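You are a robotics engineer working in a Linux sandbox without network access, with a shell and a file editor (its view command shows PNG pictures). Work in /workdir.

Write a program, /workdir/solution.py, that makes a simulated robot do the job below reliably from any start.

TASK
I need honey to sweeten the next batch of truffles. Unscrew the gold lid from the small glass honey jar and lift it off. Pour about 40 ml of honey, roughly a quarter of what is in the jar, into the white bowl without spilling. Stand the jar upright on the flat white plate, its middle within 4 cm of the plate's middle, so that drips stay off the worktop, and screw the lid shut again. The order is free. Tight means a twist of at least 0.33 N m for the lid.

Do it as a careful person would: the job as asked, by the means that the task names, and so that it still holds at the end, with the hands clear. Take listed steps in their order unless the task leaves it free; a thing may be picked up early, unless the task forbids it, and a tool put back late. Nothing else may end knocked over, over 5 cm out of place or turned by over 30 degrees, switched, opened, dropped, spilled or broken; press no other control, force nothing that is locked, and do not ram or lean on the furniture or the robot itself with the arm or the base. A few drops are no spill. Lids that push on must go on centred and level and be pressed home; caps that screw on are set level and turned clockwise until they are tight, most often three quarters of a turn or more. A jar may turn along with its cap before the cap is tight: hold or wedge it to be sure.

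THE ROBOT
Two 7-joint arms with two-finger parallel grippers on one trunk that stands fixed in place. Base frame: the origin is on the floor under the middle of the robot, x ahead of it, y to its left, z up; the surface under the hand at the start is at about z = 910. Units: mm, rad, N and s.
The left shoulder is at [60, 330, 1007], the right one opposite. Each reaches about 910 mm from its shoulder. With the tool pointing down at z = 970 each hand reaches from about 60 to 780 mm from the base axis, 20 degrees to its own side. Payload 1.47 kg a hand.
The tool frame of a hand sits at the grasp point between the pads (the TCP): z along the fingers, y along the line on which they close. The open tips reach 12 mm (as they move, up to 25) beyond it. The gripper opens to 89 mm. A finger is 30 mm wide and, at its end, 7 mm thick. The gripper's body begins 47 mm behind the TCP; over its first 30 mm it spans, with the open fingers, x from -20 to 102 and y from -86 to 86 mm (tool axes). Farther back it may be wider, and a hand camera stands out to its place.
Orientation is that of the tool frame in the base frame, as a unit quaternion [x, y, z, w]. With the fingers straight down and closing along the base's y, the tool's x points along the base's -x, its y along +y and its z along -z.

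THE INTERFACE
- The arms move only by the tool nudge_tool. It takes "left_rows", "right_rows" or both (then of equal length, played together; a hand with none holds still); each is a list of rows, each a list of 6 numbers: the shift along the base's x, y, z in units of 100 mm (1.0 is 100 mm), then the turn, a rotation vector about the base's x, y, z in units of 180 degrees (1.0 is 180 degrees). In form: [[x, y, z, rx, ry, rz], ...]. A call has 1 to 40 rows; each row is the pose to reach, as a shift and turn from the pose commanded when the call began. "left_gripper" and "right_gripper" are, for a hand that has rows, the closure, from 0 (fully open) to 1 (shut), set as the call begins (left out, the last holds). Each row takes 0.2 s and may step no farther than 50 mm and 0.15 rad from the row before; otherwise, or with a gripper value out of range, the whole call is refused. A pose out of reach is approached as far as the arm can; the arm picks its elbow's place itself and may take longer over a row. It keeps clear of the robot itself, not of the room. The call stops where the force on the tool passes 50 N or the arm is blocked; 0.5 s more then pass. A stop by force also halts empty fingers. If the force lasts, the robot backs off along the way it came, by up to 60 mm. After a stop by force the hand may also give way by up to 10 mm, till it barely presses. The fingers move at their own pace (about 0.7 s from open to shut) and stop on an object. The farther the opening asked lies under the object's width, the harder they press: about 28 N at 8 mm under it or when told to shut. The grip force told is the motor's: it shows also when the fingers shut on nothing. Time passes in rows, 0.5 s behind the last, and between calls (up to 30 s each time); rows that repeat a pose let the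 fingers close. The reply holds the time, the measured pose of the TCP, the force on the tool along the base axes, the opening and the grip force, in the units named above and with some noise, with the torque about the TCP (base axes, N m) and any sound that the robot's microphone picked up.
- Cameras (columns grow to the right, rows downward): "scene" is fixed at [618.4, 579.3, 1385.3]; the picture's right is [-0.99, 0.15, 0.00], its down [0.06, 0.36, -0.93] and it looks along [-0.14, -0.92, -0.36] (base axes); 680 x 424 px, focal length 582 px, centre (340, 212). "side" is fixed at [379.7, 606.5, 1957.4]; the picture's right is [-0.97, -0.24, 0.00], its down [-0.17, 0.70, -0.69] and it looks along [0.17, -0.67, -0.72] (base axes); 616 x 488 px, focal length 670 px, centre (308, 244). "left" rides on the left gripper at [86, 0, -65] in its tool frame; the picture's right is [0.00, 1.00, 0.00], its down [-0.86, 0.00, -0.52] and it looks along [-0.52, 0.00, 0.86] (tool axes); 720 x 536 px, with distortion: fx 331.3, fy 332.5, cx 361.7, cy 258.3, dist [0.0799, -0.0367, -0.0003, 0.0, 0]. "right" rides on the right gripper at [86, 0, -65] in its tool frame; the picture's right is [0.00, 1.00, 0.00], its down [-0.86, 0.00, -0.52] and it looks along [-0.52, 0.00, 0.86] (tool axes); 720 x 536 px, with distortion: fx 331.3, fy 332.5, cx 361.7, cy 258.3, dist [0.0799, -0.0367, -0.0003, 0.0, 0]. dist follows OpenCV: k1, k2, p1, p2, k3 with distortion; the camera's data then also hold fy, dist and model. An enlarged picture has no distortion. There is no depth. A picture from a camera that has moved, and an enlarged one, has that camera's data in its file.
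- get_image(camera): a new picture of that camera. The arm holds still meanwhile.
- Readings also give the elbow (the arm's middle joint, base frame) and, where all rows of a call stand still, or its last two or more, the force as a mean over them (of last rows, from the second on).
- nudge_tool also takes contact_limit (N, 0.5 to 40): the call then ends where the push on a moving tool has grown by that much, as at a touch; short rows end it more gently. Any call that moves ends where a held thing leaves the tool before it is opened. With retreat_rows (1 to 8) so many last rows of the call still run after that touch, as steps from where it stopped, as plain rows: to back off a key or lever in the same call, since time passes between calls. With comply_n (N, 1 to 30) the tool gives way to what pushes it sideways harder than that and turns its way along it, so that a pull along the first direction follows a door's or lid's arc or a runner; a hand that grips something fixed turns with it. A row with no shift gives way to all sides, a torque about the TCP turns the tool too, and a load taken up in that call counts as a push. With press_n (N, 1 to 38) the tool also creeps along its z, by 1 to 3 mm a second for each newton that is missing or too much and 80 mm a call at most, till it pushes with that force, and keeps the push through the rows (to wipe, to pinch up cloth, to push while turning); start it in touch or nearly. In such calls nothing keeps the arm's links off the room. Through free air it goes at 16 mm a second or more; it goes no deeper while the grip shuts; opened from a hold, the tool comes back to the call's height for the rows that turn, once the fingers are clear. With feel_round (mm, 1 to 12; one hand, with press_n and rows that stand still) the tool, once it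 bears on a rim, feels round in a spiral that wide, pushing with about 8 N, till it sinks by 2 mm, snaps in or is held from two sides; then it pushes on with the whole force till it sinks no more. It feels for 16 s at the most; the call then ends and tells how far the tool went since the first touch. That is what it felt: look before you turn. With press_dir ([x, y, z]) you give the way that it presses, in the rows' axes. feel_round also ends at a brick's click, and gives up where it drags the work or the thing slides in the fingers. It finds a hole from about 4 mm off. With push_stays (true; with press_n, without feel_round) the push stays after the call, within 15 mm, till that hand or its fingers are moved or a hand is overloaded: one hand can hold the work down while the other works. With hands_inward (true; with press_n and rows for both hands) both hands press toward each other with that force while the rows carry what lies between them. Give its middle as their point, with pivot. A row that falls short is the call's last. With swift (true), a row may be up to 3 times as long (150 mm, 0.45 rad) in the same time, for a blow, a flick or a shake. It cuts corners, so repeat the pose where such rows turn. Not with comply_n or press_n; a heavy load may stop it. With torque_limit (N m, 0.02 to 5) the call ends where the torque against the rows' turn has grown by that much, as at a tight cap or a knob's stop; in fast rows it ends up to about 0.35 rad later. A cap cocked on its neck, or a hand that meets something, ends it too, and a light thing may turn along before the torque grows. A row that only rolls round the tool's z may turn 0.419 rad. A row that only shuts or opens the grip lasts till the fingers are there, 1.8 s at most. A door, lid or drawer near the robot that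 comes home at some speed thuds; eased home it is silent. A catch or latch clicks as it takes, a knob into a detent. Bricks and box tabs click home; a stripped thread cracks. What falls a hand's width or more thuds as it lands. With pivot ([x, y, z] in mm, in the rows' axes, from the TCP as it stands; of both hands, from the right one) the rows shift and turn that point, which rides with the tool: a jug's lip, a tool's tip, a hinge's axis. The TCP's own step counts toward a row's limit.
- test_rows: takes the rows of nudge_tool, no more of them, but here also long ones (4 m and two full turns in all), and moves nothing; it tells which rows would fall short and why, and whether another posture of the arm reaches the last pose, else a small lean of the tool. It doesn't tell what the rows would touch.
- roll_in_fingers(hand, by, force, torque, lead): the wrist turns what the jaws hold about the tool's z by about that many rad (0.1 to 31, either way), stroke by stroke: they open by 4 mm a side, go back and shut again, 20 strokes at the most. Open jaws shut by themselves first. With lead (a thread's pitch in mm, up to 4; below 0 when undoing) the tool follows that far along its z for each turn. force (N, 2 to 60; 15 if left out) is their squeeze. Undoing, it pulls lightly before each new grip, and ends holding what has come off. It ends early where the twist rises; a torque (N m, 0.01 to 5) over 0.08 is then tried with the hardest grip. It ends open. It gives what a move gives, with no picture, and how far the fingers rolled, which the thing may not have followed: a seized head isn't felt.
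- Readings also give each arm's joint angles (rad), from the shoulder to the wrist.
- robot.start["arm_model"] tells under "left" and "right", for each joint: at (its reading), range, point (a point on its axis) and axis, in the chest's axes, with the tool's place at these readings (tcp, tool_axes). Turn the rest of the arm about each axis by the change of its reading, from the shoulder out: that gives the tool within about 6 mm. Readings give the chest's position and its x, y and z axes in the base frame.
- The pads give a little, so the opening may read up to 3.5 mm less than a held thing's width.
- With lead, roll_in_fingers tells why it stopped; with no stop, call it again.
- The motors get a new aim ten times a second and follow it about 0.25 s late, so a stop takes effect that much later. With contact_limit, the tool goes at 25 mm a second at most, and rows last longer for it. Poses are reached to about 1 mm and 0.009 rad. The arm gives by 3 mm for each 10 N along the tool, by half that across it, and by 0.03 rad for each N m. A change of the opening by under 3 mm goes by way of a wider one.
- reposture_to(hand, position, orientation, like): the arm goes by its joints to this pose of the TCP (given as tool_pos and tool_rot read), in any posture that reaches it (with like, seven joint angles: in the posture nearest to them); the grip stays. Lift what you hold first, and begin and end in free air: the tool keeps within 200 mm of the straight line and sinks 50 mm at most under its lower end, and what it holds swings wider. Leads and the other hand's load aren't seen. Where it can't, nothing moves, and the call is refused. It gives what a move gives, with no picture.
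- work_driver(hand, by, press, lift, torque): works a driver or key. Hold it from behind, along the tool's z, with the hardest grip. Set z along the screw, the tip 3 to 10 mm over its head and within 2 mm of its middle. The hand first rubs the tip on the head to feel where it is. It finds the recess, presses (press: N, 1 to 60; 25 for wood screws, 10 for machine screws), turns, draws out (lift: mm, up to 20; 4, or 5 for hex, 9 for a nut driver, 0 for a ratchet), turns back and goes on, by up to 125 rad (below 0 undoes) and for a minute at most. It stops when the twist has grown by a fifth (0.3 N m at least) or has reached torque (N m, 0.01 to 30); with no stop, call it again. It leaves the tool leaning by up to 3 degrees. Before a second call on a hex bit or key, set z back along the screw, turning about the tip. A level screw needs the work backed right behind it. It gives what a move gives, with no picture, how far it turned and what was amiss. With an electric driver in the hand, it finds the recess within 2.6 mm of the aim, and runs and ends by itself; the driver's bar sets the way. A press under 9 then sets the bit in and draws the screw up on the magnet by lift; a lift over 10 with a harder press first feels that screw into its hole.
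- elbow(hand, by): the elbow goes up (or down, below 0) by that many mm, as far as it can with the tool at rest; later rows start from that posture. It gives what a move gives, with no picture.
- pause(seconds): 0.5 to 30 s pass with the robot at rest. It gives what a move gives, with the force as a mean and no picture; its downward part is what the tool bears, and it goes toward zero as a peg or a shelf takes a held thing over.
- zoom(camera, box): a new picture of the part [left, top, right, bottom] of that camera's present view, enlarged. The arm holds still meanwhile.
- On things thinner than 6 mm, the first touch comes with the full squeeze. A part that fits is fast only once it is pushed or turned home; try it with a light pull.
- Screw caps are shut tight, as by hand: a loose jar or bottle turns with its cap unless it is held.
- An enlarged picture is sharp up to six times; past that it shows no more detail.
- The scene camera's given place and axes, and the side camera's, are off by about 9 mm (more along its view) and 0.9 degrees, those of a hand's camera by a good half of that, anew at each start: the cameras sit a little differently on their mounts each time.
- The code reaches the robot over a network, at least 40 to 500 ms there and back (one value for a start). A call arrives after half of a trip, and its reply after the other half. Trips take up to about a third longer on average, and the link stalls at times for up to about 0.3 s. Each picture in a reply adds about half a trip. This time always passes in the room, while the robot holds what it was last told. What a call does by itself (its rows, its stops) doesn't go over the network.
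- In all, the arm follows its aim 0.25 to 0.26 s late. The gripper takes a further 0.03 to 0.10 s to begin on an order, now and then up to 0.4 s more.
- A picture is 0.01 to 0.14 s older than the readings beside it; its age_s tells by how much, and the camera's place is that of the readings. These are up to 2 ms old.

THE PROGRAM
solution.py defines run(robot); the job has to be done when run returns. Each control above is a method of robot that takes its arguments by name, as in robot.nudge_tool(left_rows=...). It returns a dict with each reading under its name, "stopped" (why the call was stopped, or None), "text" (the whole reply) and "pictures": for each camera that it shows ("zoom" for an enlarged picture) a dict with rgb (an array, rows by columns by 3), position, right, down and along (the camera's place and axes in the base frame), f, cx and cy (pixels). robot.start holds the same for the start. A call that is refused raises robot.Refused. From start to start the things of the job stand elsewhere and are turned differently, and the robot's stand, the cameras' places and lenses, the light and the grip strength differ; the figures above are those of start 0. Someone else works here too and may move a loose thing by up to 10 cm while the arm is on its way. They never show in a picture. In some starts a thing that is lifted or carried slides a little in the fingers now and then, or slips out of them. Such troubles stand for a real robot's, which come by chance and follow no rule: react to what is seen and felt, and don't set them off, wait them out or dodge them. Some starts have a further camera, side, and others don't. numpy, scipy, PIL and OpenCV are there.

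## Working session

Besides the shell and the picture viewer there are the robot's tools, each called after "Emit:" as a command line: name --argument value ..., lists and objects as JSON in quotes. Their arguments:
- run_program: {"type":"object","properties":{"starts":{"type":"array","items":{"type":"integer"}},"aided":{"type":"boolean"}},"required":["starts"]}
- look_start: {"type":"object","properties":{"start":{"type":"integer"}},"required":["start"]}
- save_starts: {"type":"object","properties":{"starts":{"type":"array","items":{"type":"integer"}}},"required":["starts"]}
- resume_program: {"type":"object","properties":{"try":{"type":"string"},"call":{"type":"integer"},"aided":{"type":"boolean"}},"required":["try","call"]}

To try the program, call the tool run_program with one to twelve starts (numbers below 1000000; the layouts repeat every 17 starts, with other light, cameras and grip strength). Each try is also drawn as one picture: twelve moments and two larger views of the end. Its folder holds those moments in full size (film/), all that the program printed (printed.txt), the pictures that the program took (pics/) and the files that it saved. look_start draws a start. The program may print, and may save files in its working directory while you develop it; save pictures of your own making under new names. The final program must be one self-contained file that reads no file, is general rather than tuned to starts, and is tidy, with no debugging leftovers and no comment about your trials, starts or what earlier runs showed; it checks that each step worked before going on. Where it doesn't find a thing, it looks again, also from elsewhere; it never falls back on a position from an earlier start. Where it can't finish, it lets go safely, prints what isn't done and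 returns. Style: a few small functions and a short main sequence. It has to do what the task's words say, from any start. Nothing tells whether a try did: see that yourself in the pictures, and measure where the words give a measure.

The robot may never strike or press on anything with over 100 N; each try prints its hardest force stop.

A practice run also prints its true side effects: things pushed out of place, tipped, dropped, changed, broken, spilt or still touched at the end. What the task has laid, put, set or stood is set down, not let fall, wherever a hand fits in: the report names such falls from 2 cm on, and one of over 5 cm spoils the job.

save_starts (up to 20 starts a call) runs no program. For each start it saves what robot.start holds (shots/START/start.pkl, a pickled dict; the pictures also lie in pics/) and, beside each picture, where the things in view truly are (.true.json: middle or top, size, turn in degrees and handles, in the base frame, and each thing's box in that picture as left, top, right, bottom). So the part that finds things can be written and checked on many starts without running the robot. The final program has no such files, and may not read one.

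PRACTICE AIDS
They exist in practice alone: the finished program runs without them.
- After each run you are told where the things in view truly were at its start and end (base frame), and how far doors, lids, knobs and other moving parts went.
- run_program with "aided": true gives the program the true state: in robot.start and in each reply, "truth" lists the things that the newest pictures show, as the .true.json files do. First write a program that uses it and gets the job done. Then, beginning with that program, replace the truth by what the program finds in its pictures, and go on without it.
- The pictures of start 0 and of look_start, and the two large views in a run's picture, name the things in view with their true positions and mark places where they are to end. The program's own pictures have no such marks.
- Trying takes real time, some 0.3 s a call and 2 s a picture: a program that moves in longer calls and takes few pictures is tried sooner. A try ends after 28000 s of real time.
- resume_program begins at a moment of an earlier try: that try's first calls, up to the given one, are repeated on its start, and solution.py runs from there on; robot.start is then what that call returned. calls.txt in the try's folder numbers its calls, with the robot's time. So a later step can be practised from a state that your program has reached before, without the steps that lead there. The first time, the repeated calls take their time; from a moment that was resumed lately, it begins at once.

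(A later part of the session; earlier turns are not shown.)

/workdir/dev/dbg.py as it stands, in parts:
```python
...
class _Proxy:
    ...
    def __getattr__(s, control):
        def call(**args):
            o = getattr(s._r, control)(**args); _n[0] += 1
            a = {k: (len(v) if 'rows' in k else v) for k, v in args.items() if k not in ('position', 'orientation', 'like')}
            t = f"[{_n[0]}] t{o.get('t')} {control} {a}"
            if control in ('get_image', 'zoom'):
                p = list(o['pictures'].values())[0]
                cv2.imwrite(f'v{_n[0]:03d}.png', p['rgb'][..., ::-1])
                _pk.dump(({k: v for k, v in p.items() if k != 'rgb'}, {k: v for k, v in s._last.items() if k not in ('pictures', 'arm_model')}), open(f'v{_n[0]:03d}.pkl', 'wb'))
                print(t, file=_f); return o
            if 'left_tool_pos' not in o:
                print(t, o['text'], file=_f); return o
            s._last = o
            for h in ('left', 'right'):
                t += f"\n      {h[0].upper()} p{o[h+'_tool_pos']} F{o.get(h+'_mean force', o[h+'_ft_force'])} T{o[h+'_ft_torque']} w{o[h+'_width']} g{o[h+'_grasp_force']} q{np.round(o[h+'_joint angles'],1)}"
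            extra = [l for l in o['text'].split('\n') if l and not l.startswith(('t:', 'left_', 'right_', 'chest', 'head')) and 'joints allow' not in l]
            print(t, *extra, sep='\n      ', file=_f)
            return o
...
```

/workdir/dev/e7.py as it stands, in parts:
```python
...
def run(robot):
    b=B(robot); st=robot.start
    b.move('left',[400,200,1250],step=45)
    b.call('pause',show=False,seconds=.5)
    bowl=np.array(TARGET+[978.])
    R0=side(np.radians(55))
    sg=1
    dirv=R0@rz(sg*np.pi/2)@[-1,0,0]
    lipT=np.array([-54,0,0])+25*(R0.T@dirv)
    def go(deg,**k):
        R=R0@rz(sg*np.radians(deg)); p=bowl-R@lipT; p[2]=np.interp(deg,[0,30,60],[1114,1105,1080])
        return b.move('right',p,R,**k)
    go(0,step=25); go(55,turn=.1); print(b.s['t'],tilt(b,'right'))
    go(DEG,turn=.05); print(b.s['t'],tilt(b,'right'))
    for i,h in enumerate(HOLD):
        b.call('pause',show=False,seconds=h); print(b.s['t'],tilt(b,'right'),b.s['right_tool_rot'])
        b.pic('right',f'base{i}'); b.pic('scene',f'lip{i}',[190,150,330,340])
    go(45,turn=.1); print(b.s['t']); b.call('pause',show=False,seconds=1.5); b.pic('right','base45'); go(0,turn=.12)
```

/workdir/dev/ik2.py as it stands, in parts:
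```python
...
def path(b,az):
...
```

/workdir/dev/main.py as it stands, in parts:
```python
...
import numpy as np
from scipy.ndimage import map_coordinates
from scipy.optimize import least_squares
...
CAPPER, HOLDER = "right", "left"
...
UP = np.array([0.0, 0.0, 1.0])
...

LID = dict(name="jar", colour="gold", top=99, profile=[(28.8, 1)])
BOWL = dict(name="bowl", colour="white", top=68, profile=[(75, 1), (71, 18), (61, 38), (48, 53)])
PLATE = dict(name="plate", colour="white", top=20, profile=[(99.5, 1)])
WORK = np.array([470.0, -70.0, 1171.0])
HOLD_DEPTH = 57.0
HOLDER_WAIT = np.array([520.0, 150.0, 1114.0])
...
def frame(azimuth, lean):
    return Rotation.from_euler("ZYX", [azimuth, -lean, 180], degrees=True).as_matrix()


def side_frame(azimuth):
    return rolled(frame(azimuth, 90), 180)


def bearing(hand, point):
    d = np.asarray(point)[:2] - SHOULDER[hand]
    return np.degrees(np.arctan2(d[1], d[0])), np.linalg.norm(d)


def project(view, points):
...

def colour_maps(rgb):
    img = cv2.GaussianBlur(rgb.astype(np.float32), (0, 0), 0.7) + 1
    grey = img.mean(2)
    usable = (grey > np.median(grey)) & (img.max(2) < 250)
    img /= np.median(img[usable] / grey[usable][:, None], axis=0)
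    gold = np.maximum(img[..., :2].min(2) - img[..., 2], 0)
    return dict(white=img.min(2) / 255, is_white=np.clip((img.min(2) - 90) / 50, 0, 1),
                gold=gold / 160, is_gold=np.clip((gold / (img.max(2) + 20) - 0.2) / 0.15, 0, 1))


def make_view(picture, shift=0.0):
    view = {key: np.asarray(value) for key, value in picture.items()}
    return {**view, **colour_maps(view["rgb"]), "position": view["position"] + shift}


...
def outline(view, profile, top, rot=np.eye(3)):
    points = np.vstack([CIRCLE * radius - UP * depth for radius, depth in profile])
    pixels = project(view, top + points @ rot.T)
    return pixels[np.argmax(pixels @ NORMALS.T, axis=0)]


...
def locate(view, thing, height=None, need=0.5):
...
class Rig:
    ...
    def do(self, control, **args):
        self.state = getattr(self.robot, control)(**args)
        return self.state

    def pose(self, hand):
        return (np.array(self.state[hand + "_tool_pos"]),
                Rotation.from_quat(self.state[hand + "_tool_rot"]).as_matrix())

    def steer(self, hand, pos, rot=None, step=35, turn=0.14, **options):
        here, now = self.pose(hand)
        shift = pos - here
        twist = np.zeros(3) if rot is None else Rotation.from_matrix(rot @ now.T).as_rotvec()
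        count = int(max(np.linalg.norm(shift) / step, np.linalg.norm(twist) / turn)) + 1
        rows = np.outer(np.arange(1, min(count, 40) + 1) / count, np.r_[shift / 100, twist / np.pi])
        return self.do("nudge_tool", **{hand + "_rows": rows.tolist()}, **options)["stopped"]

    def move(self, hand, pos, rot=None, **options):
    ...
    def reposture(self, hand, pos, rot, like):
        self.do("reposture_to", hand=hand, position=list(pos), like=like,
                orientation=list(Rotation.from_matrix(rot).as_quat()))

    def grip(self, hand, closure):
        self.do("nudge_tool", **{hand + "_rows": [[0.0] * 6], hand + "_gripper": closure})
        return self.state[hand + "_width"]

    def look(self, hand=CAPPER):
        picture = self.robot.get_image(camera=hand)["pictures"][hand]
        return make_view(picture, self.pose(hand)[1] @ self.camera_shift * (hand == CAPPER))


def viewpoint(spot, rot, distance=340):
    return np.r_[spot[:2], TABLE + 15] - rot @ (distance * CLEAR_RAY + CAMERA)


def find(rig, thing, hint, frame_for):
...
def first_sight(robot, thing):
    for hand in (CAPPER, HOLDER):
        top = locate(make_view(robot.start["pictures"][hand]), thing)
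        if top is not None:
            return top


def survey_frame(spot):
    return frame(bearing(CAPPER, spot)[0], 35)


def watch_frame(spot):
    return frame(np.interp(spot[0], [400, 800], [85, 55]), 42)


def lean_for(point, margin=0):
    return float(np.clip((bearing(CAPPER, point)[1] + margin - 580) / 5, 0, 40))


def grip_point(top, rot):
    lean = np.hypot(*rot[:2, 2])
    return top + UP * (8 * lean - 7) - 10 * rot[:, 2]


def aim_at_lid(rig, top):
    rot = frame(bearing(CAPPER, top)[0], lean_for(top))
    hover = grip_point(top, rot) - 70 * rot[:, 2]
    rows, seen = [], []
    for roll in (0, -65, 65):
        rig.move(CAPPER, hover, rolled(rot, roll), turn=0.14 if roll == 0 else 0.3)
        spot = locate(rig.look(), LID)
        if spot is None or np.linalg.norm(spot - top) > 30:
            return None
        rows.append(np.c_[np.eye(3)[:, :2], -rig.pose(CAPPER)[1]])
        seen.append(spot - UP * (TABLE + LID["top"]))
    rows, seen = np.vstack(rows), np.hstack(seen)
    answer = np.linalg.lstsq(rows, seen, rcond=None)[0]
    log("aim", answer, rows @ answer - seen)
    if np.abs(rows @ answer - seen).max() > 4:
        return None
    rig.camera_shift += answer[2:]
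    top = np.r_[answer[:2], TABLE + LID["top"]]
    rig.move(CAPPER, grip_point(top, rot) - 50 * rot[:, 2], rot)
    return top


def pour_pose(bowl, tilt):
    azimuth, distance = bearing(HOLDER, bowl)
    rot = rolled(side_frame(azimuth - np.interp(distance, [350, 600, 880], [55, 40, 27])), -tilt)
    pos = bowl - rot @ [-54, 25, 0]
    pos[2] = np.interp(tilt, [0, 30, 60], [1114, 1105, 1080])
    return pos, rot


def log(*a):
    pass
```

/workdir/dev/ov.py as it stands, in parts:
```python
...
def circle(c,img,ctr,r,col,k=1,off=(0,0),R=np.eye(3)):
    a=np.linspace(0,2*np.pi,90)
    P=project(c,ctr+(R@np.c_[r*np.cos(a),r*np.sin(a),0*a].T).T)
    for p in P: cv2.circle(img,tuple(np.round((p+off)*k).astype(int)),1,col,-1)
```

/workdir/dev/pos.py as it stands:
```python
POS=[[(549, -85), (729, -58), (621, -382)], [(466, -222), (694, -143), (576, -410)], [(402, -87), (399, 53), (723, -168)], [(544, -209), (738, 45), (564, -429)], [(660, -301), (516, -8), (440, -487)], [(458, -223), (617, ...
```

View /workdir/dev/m.png

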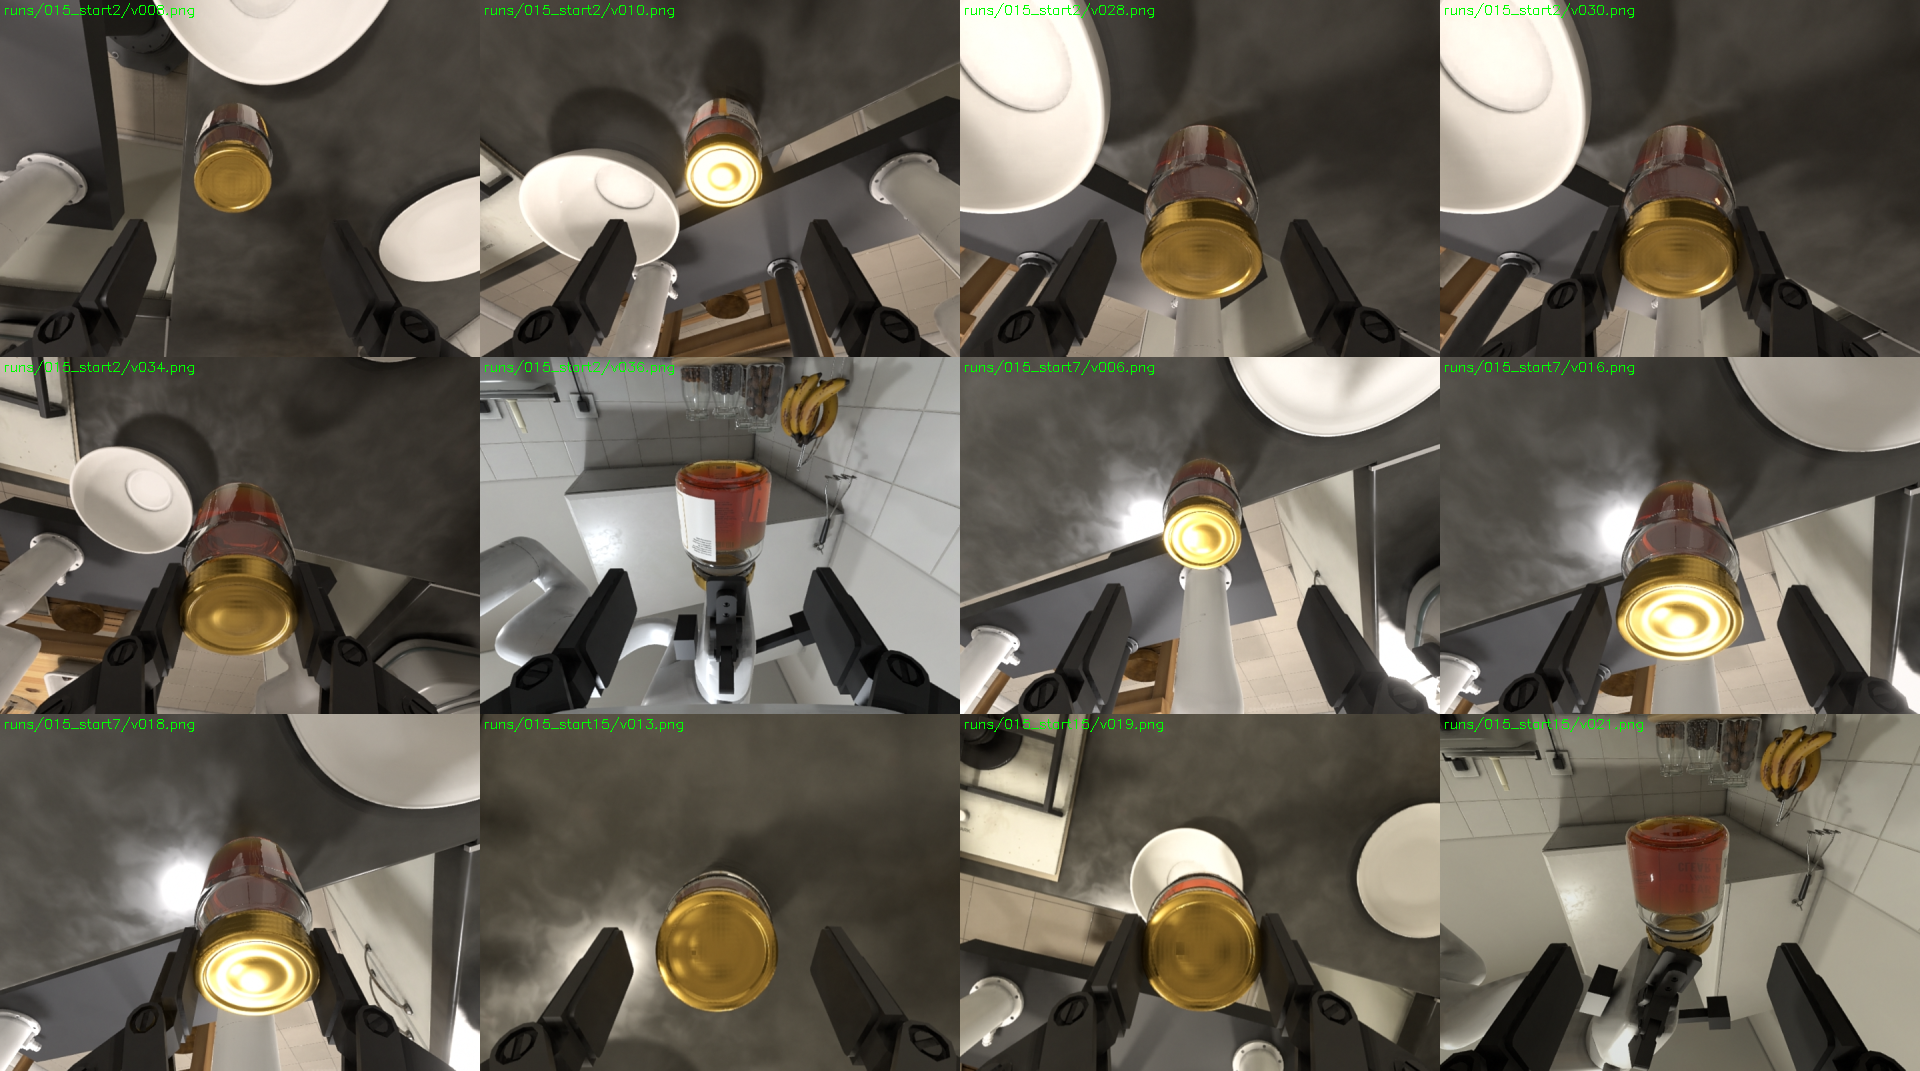

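```bash
cd /workdir; python3 - <<'E'
s=open('dev/main.py').read()
a=s.index('def colour_maps'); b=s.index('def make_view')
s=s[:a]+'''def colour_maps(rgb):
    img = cv2.GaussianBlur(rgb.astype(np.float32), (0, 0), 0.7) + 1
    grey = img.mean(2)
    usable = (grey > np.median(grey)) & (img.max(2) < 250)
    img /= np.median(img[usable] / grey[usable][:, None], axis=0)
    gold = (img[..., :2].min(2) - img[..., 2]) / (img.max(2) + 15)
    gold = np.where(binary_fill_holes(gold > 0.28), np.maximum(gold, 0.3), gold).clip(0, 0.4)
    white = img.min(2) / 255
    return dict(white=white, is_white=np.clip(white * 5 - 1.8, 0, 1),
                gold=gold, is_gold=np.clip(gold * 10 - 2, 0, 1))


'''+s[b:]
s=s.replace('import map_coordinates','import binary_fill_holes, map_coordinates')
s=s.replace('profile=[(28.8, 1)]','profile=[(28.5, 0), (29.7, 2), (29.7, 14)]')
open('dev/main.py','w').write(s)
E
cat > dev/tl.py <<'E'
import sys,pickle,glob,json,os; sys.path.insert(0,'/workdir/dev')
import numpy as np, cv2
import main
from main import *
from pos import POS
np.set_printoptions(precision=1,suppress=True,linewidth=220)
def load(f,shift=None):
    f=f[:-4] if f[-4]=='.' else f
    p,st=pickle.load(open(f+'.pkl','rb')); p['rgb']=cv2.imread(f+'.png')[...,::-1]
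    R=Rotation.from_quat(st['right_tool_rot']).as_matrix()
    return make_view(p,0.0 if shift is None else R@shift),st
def tile(v,curves,top,half=100,key='gold',size=380):
    u=project(v,top).round().astype(int); out=[]
    for im in (v['rgb'][...,::-1], np.repeat(np.clip(v[key]*(500 if key=='gold' else 255),0,255).astype(np.uint8)[...,None],3,2)):
        im=np.pad(im,((300,300),(300,300),(0,0)))
        c=cv2.resize(im[u[1]-half+300:u[1]+half+300,u[0]-half+300:u[0]+half+300],(size,size),interpolation=cv2.INTER_CUBIC).copy()
        for cur in curves:
            for p in cur: cv2.circle(c,tuple(((p-u+half+.5)*size/(2*half)).round().astype(int)),1,(255,0,0),-1)
        out.append(c)
    return np.vstack(out)
E
cat > dev/t3.py <<'E'
from tl import *
out=[]
main.log=lambda *a: out.append(a)
for i in range(17):
    s=pickle.load(open(f'shots/{i}/start.pkl','rb')); line=f'{i:2d}'
    for cam in ('right','left'):
        v=make_view(s['pictures'][cam]); out.clear(); t=locate(v,LID); o=list(out); p=locate(v,PLATE)
        line+=' | '+' '.join(f"{a[2]-np.r_[POS[i][0],1009]} {a[3]:.2f} {a[4]:.2f} {a[5]:.2f}" for a in o).ljust(70)+(str(p-np.r_[POS[i][2],930]) if p is not None else '-').ljust(20)
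    print(line)
T=[]
for r in (2,7,9,15):
    for f in sorted(glob.glob(f'runs/015_start{r}/v*.png')):
        v,st=load(f)
        if v['along'][2]>-.2: continue
        h=1009 if st['right_width']>70 else st['right_tool_pos'][2]-2
        out.clear(); t=locate(v,LID,h)
        print(f[-16:],np.array(st['right_tool_pos']),' '.join(f"{a[2]} {a[3]:.2f} {a[4]:.2f} {a[5]:.2f}" for a in out))
        if f[-15:] in('start2/v010.png','start2/v030.png','start7/v006.png','start7/v018.png','tart15/v019.png') and out: T.append(tile(v,[outline(v,LID['profile'],out[0][2])],out[0][2],120))
cv2.imwrite('dev/m.png',np.hstack(T))
E
python3 dev/t3.py
```

```text
 0 | [1.2 1.8 1.6] 1.00 0.85 0.84 [ 356.2 -337.7    1.9] 0.70 0.36 0.25    [-0.6  2.9 -0.5]     | [-1.4  1.9  6.1] 0.99 0.89 0.85 [ 323.8 -371.6    1.4] 0.43 0.38 0.16 [-2.5  3.5  5.5]    
 1 | [-12.8   0.5  14.3] 0.99 0.90 0.71 [ 472.4 -210.9   -0.4] 0.69 0.40 0.28[-14.2   1.8  15.6]  | [ 1.2 -7.4 -6.7] 1.00 0.76 0.73 [ 1.2 -7.2 -6.5] 0.29 0.78 0.22       [-2.3 -4.  -4. ]    
 2 | [ 2.7 -0.5 -5.4] 1.00 0.94 0.91 [ 570.8 -427.1    0.3] 0.57 0.31 0.17 [ 0.1 -2.2 -8.4]     | [ 0.9 -3.8 -5.5] 1.00 0.89 0.86                                       -                   
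 3 | [ 2.8 -1.1 -3.3] 1.00 0.90 0.89 [ 363.2 -217.3    1.8] 0.69 0.46 0.31 [ 1.1 -1.2 -2.2]     | [  0.3 -11.9  -4.5] 0.97 0.62 0.59 [ -0.3 -11.1  -3.7] 0.35 0.67 0.23 -                   
 4 | [-6.8  5.6  1.5] 0.98 0.96 0.94                                       [-8.9  6.4  2.4]     |                                                                       -                   
 5 | [-3.8  2.  -0.6] 1.00 0.89 0.89 [ 437.8 -198.2    0.8] 0.69 0.42 0.29 [-5.7  3.7 -4.7]     | [ 1.7 -6.8 -1. ] 0.86 0.76 0.66                                       -                   
 6 | [-2.1 -8.   1.2] 0.99 0.86 0.86 [ 389.6 -267.6   -0.9] 0.70 0.44 0.31 [-4.9 -7.7  2.9]     | [-1.3 -4.6 12.2] 0.97 0.88 0.72                                       -                   
 7 | [ 7.4  9.2 -1.8] 1.00 0.93 0.93                                       [ 6.5 10.8 -2.7]     |                                                                       -                   
 8 | [ 1.5 -1.1  0.8] 0.97 0.90 0.88 [ 182.4 -205.7    1.9] 0.69 0.43 0.30 [2.5 0.3 0.2]        |                                                                       -                   
 9 | [ 9.4  1.  -5. ] 0.97 0.76 0.72 [ 210.1 -263.2    1.1] 0.69 0.38 0.26 [ 6.   0.2 -2.3]     | [-0.9 -4.   1.1] 0.65 0.44 0.29                                       -                   
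10 | [-8.2 -7.9 12.8] 0.96 0.90 0.72 [ 309.  -199.3   -0.1] 0.72 0.47 0.34 [-5.4 -5.7  9.7]     | [ 2.4 -5.5 -3. ] 0.98 0.92 0.89                                       -                   
11 | [ 4.4 -5.8 -4.1] 0.96 0.96 0.90 [ 172.3 -200.2    0.7] 0.68 0.43 0.29 [ 2.1 -2.9 -5.8]     |                                                                       -                   
12 | [-0.8 -6.5  3.1] 1.00 0.89 0.88 [ 428.8 -261.6    0.4] 0.71 0.44 0.31 [-1.9 -6.1  5.9]     | [ 7.1 -7.8  4.3] 1.00 0.96 0.94                                       -                   
13 | [ 0.4 -1.6 -0.3] 0.98 0.88 0.85 [ 213.3 -284.9    1.3] 0.69 0.43 0.30 [-1.8 -1.5  0.4]     |                                                                       -                   
14 | [-7.5 -4.3  0.6] 1.00 0.96 0.96 [ 447.2 -161.5    1.1] 0.68 0.46 0.31 [-9.7 -5.2 -2.2]     | [ -0.1  -8.6 -14.4] 1.00 0.86 0.68 [  0.   -8.8 -14.5] 0.32 0.85 0.21 -                   
15 | [-7.4 -2.4  0.3] 0.97 0.92 0.89                                       [-8.3 -1.8  2.6]     | [ 4.  -2.9  5.4] 0.92 0.86 0.77 [ 216.1 -470.9  -17.3] 0.56 0.39 0.16 -                   
16 | [1.3 5.  9.1] 0.95 0.85 0.73                                          [5.8 4.9 5. ]        | [ 4.7 -5.7  3.2] 0.91 0.64 0.58                                       -                   
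_start2/v004.png [ 283.5 -172.7 1143.2] [ 403.2  -83.4 1004.3] 1.00 0.82 0.80
_start2/v006.png [ 400.5  -84.1 1076.2] [ 397.7  -87.  1002.1] 0.99 0.82 0.77
_start2/v008.png [ 405.8  -82.7 1075.8] [ 401.8  -90.5 1002.4] 1.00 0.86 0.82
_start2/v010.png [ 402.3  -83.6 1076.8] 
_start2/v012.png [ 281.8 -170.8 1141.4] [ 403.2  -83.3 1004.8] 1.00 0.82 0.80 [ 403.4  -83.1 1004.5] 0.24 0.86 0.20
_start2/v014.png [ 405.   -84.3 1075.2] [ 397.9  -87.  1002.8] 0.99 0.83 0.79
_start2/v016.png [ 402.7  -83.4 1078.2] [ 401.8  -90.3 1002.4] 0.99 0.89 0.84
_start2/v018.png [ 402.7  -82.8 1076.6] 
_start2/v020.png [ 281.1 -169.5 1142.4] [ 403.3  -83.7 1004.5] 1.00 0.86 0.84
_start2/v022.png [ 401.8  -84.5 1076.1] [ 398.1  -87.2 1002.8] 0.99 0.74 0.70
_start2/v024.png [ 404.7  -84.6 1077.4] [ 401.5  -90.2 1002.3] 0.99 0.86 0.82
_start2/v026.png [ 403.5  -83.  1076.7] 
_start2/v028.png [ 402.3  -84.9 1006.6] [ 397.3  -88.5 1002. ] 0.99 0.65 0.61
_start2/v030.png [ 402.7  -84.4 1007.2] [ 396.3  -87.1 1001.8] 1.00 0.67 0.66
_start2/v032.png [ 401.5  -84.5 1102.2] [ 394.6  -87.3 1096.2] 1.00 0.72 0.71
_start2/v034.png [ 474.1  -69.  1171.7] [ 466.8  -68.5 1166.1] 1.00 0.74 0.73
_start2/v038.png [ 473.9  -68.9 1171.8] [ 466.3  -68.6 1165.4] 1.00 0.88 0.86
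_start7/v004.png [ 199.4 -377.6 1141.6] [ 330.9 -440.2 1002.8] 1.00 0.86 0.83 [ 331.  -440.3 1002.4] 0.22 0.92 0.19
_start7/v006.png [ 330.1 -440.6 1075.9] [ 322.9 -437.8  997.4] 0.83 0.54 0.39 [ 165.4 -306.9  996.5] 0.69 0.35 0.20
_start7/v008.png [ 192.3 -383.7 1141.5] [ 330.4 -439.5 1002.6] 1.00 0.93 0.89
_start7/v010.png [ 331.  -438.7 1074.9] [ 326.1 -437.3 1004.8] 0.90 0.67 0.59 [ 168.3 -307.6  998.4] 0.63 0.33 0.19
_start7/v012.png [ 193.5 -383.8 1142.5] [ 330.5 -439.8 1002.8] 1.00 0.90 0.87
_start7/v014.png [ 330.6 -439.7 1075.2] [ 325.4 -437.4 1004.8] 0.88 0.71 0.61 [ 164.8 -305.5  995.5] 0.65 0.35 0.18
_start7/v016.png [ 328.4 -439.5 1005.4] 
_start7/v018.png [ 328.4 -439.3 1006.3] 
_start7/v020.png [ 330.3 -439.8 1100.4] [ 324.7 -443.8 1098.4] 0.98 0.62 0.61
_start7/v022.png [ 412.9 -220.4 1142.5] [ 410. -227. 1140.] 0.99 0.57 0.57
_start7/v026.png [ 412.9 -220.9 1142. ] [ 409.6 -227.5 1139.8] 0.99 0.58 0.58
_start9/v004.png [ 575.4 -194.6 1142.1] [ 700.4 -159.8  998.3] 1.00 0.89 0.78
_start9/v007.png [ 677.1 -165.8 1069.6] [ 696.6 -161.   999.3] 1.00 0.83 0.75
_start9/v009.png [ 677.5 -167.1 1069.5] [ 702.4 -167.3 1001.6] 1.00 0.92 0.86
_start9/v011.png [ 678.1 -168.  1071.9] [ 699.6 -153.  1000.8] 0.98 0.96 0.87
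_start9/v014.png [ 698.3 -159.7 1013.7] [ 696.4 -161.4 1000. ] 0.97 0.60 0.53
_start9/v016.png [ 698.5 -160.6 1013.8] [ 701.9 -159.3 1005.8] 0.96 0.42 0.39
_start9/v018.png [ 697.9 -159.4 1107.3] [ 695.9 -159.7 1092.6] 0.96 0.68 0.55
_start9/v020.png [ 466.5  -72.8 1178.1] [ 464.6  -72.9 1163.2] 0.98 0.60 0.49
_start9/v024.png [ 467.2  -72.5 1177.8] [ 465.4  -72.5 1163.6] 0.97 0.57 0.47
start15/v004.png [ 575.6 -140.  1142.6] [ 729.9  -83.6 1011. ] 1.00 0.96 0.95 [ 729.9  -83.6 1010.9] 0.29 0.96 0.27
start15/v006.png [ 696.3  -94.2 1077.4] [ 728.7  -84.9 1008.4] 1.00 0.85 0.85
start15/v008.png [ 695.4  -97.2 1077.7] [ 725.5  -81.8 1009.2] 1.00 0.90 0.90
start15/v010.png [ 695.8  -95.4 1078.2] [ 728.7  -88.6 1008.8] 1.00 0.94 0.94
start15/v013.png [ 721.2  -89.3 1015.2] [ 727.1  -85.6 1007.9] 1.00 0.72 0.72
start15/v015.png [ 720.5  -88.8 1015.3] [ 727.9  -87.7 1007.9] 1.00 0.57 0.55
start15/v017.png [ 719.9  -86.9 1106.6] [ 727.2  -85.7 1099.7] 1.00 0.61 0.59
start15/v019.png [ 466.   -72.7 1178.1] [ 472.8  -71.9 1170.4] 1.00 0.75 0.72
start15/v023.png [ 466.7  -72.9 1177.6] [ 473.8  -72.2 1170.4] 1.00 0.68 0.66
```

View /workdir/dev/m.png

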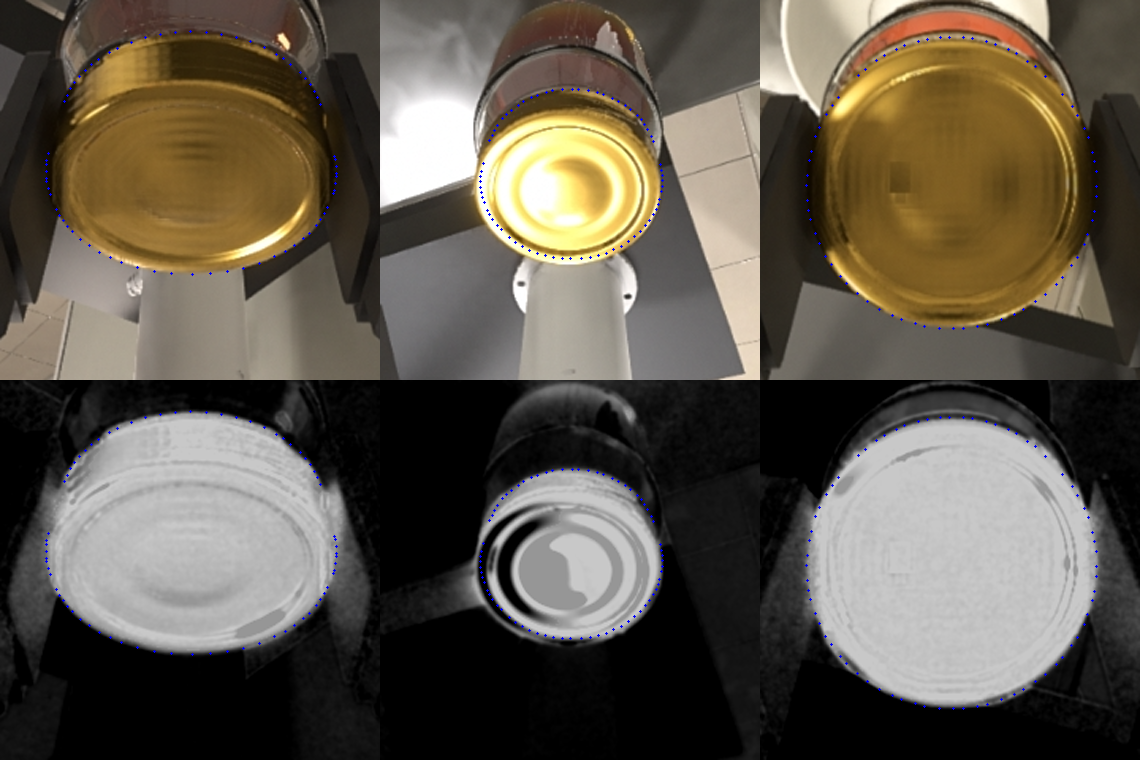

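```bash
cd /workdir; python3 - <<'E'
s=open('dev/main.py').read()
s=s.replace('''    gold = np.where(binary_fill_holes(gold > 0.28), np.maximum(gold, 0.3), gold).clip(0, 0.4)
''','''    bridged = cv2.morphologyEx(gold, cv2.MORPH_CLOSE, cv2.getStructuringElement(cv2.MORPH_ELLIPSE, (15, 15)))
    gold = np.where(rgb.max(2) > 245, bridged, gold)
    gold = np.where(binary_fill_holes(gold > 0.25), np.maximum(gold, 0.3), gold).clip(0, 0.4)
''')
open('dev/main.py','w').write(s)
E
python3 dev/t3.py | grep -E "start2/v0(10|18|26)|start7/v0(06|10|14|16|18)|^ [0-3]"
```

```text
 0 | [1.3 1.9 1. ] 0.99 0.90 0.90                                          [-0.6  2.9 -0.5]     | [-0.5  1.5  4.9] 0.99 0.97 0.94 [ 323.4 -372.1    1.5] 0.44 0.38 0.16 [-2.5  3.5  5.5]    
 1 | [-12.5   0.7  13.4] 0.99 0.92 0.74 [ 472.5 -210.7   -0.6] 0.70 0.42 0.29[-14.2   1.8  15.6]  | [ 1.5 -7.5 -7.3] 1.00 0.83 0.78 [ 1.7 -7.5 -7.5] 0.30 0.85 0.24       [-2.3 -4.  -4. ]    
 2 | [ 2.9 -0.3 -6. ] 1.00 0.97 0.93 [ 483.7 -353.2  -18.9] 0.85 0.62 0.36 [ 570.7 -426.5    0.2] 0.61 0.29 0.18[ 0.1 -2.2 -8.4]     | [ 1.1 -4.1 -5.9] 1.00 0.92 0.88                                       -                   
 3 | [ 3.7 -0.8 -4.5] 0.99 0.94 0.92 [ 363.7 -217.6    1.2] 0.69 0.44 0.30 [ 1.1 -1.2 -2.2]     | [-1.6 -9.4 -2.2] 0.96 0.72 0.69 [-1.7 -9.2 -2.1] 0.35 0.69 0.24       -                   
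_start2/v010.png [ 402.3  -83.6 1076.8] [ 399.7  -83.2 1003.6] 0.99 0.67 0.64
_start2/v018.png [ 402.7  -82.8 1076.6] [ 399.6  -83.1 1002.8] 0.98 0.71 0.67
_start2/v026.png [ 403.5  -83.  1076.7] [ 399.4  -82.9 1002. ] 0.98 0.69 0.64
_start7/v006.png [ 330.1 -440.6 1075.9] [ 325.8 -437.6 1004.6] 1.00 0.60 0.58 [ 163.6 -305.9  994.8] 0.79 0.32 0.20
_start7/v010.png [ 331.  -438.7 1074.9] [ 325.9 -437.3 1004.2] 1.00 0.62 0.61 [ 167.  -306.3  997.6] 0.72 0.31 0.19
_start7/v014.png [ 330.6 -439.7 1075.2] [ 325.2 -437.6 1004.3] 0.99 0.61 0.59 [ 165.2 -306.2  997.6] 0.78 0.33 0.23
_start7/v016.png [ 328.4 -439.5 1005.4] [ 325.4 -436.3 1004.1] 0.98 0.72 0.69
_start7/v018.png [ 328.4 -439.3 1006.3] [ 323.1 -443.3 1004.4] 1.00 0.69 0.69
```

```bash
cd /workdir; python3 - <<'E'
s=open('dev/main.py').read()
s=s.replace('''    return frame(bearing(CAPPER, spot)[0], 35)''','''    azimuth, distance = bearing(CAPPER, spot)
    return frame(azimuth, np.interp(distance, [300, 700], [0, 40]))''')
s=s.replace('''        if spot is None or np.linalg.norm(spot - top) > 30:
            return None
''','''        if spot is None or np.linalg.norm(spot - top) > 30:
            if roll == 0:
                return None
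            continue
''')
s=s.replace('''    rows, seen = np.vstack(rows)''','''    if len(rows) < 2:
        return None
    rows, seen = np.vstack(rows)''')
open('dev/main.py','w').write(s)
s=open('dev/dbg.py').read()
s=s.replace('''                print(t, file=_f); return o''','''                print(t, *[f"{x['name']} {x['centre']} tilt {x.get('tilt')} yaw {x.get('yaw')};" for x in o.get('truth', []) if x['name'] in ('lid', 'honey jar', 'cereal bowl') and 'centre' in x], file=_f); return o''')
open('dev/dbg.py','w').write(s)
E
cat > dev/x2.py <<'E'

def run(robot):
    rig = Rig(robot)
    top, bowl, plate = [first_sight(robot, t) for t in (LID, BOWL, PLATE)]
    side = side_frame(-75)
    rig.reposture(HOLDER, HOLDER_WAIT + [0, 0, 60], side, [.3, -.1, -.4, 2.3, 1.6, 1.4, .9])
    rig.reposture(CAPPER, np.array([430., -260, 1170]), frame(10, 25), [.1, -.5, .1, 2.1, 0, 1.2, 0])
    for i in range(3):
        hint = find(rig, LID, top, survey_frame)
        top = aim_at_lid(rig, hint)
        if top is not None: break
        top = hint
    print('lid', top, 'shift', rig.camera_shift, i)
    lean = lean_for(top); rot = frame(bearing(CAPPER, top)[0], lean)
    if rig.steer(CAPPER, grip_point(top, rot), rot, step=6, contact_limit=10): return print('stopped in descent')
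    locate(rig.look(), LID)
    rig.grip(CAPPER, 1)
    rig.move(CAPPER, grip_point(top, rot) + 95 * UP, step=20)
    rot = frame(15, lean)
    rig.move(CAPPER, grip_point(WORK, rot), rot)
    print('carried', locate(rig.look(), LID, WORK[2]))
    hold = WORK - UP * HOLD_DEPTH
    rig.move(HOLDER, hold - 80 * side[:, 2], side)
    rig.look(HOLDER)
    if rig.steer(HOLDER, hold, side, step=6, contact_limit=8): return print('holder stopped')
    rig.grip(HOLDER, 1)
    rig.grip(CAPPER, 0.12)
    rig.look(HOLDER)
    rot = frame(15, 0)
    shut = locate(rig.look(), LID, WORK[2]); hp = rig.pose(HOLDER)[0]
    print('shut rel holder', shut - hp)
    top = hp + UP * HOLD_DEPTH
    rig.move(CAPPER, grip_point(top, rot), rot)
    for i in range(2): rig.steer(CAPPER, grip_point(top, rot), rot)
    locate(rig.look(), LID, WORK[2])
    o = rig.do('roll_in_fingers', hand=CAPPER, by=-9, force=28, torque=2, lead=-3)
    print('undone', o['t'], o['stopped'], o['fingers rolled'], rig.pose(CAPPER)[0] - rig.pose(HOLDER)[0])
    off, offrot = rig.pose(CAPPER); hp = rig.pose(HOLDER)[0]
    rig.move(CAPPER, off + 40 * UP, step=15)
    print('in hand', locate(rig.look(), LID, off[2] + 37) - rig.pose(CAPPER)[0])
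    rig.move(HOLDER, HOLDER_WAIT, side)
    bowl = find(rig, BOWL, bowl, watch_frame)
    rot = watch_frame(bowl); rig.steer(CAPPER, viewpoint(bowl, rot), rot)
    bowl = locate(rig.look(), BOWL); print('bowl', bowl)
    rig.move(HOLDER, *pour_pose(bowl, 0), step=25)
    rig.look(HOLDER)
    rig.move(HOLDER, *pour_pose(bowl, 30), turn=.1)
    rig.move(HOLDER, *pour_pose(bowl, 55), turn=.1)
    print('bowl', locate(rig.look(), BOWL))
    for tilt in (66, 68, 70, 72, 74):
        rig.steer(HOLDER, *pour_pose(bowl, tilt), turn=.05)
        rig.do('pause', seconds=2.5)
        log('tilt', np.degrees(np.arccos(-rig.pose(HOLDER)[1][2, 0])))
        rig.look(); rig.look(HOLDER)
    rig.move(HOLDER, *pour_pose(bowl, 45), turn=.1)
    rig.do('pause', seconds=1)
    rig.move(HOLDER, *pour_pose(bowl, 0), turn=.12)
    rig.move(HOLDER, HOLDER_WAIT, side)
    rig.look(); rig.look(HOLDER)
    rot = frame(15, 0)
    rig.move(CAPPER, grip_point(WORK, rot) + 45 * UP, rot)
    print('in hand', locate(rig.look(), LID, off[2] + 37) - rig.pose(CAPPER)[0])
    rig.move(HOLDER, hold, side, step=25)
    rig.look()
    seat = grip_point(rig.pose(HOLDER)[0] + UP * HOLD_DEPTH, rot)
    for i in range(3): rig.steer(CAPPER, seat + 20 * UP, rot, step=10)
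    rig.steer(CAPPER, seat - 4 * UP, rot, step=3, contact_limit=4)
    print('seated', rig.pose(CAPPER)[0] - rig.pose(HOLDER)[0])
    for i in range(3):
        o = rig.do('roll_in_fingers', hand=CAPPER, by=12, force=28, torque=0.6, lead=3)
        print('done up', o['t'], o['stopped'], o['fingers rolled'], rig.pose(CAPPER)[0] - rig.pose(HOLDER)[0])
        top = locate(rig.look(), LID, WORK[2])
        if top is not None: print('rel holder', top - rig.pose(HOLDER)[0])
        if o['stopped']: break
    lean = lean_for(plate, 100); rot = frame(15, lean)
    top = rig.pose(HOLDER)[0] + UP * HOLD_DEPTH
    rig.grip(CAPPER, .12)
    rig.move(CAPPER, grip_point(top, rot), rot)
    rig.grip(CAPPER, 1); rig.grip(HOLDER, 0)
    rig.move(HOLDER, hold - 80 * side[:, 2], side)
    rig.move(HOLDER, HOLDER_WAIT + [0, 0, 60], side)
    rot = frame(bearing(CAPPER, plate)[0], lean)
    rig.move(CAPPER, grip_point(np.r_[plate[:2], 1110], rot), rot)
    print('plate', locate(rig.look(), PLATE))
    rig.move(CAPPER, grip_point(np.r_[plate[:2], 1035], rot), rot, step=20)
    print('plate', locate(rig.look(), PLATE))
    rig.steer(CAPPER, grip_point(np.r_[plate[:2], 1005], rot), rot, step=3, contact_limit=4)
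    rig.grip(CAPPER, 0)
    rig.move(CAPPER, rig.pose(CAPPER)[0] - 70 * rot[:, 2])
    v = rig.look(); print(locate(v, PLATE), locate(v, LID, 1015))
E
cat dev/main.py dev/dbg.py dev/x2.py > solution.py
```

```text
(no output)
```

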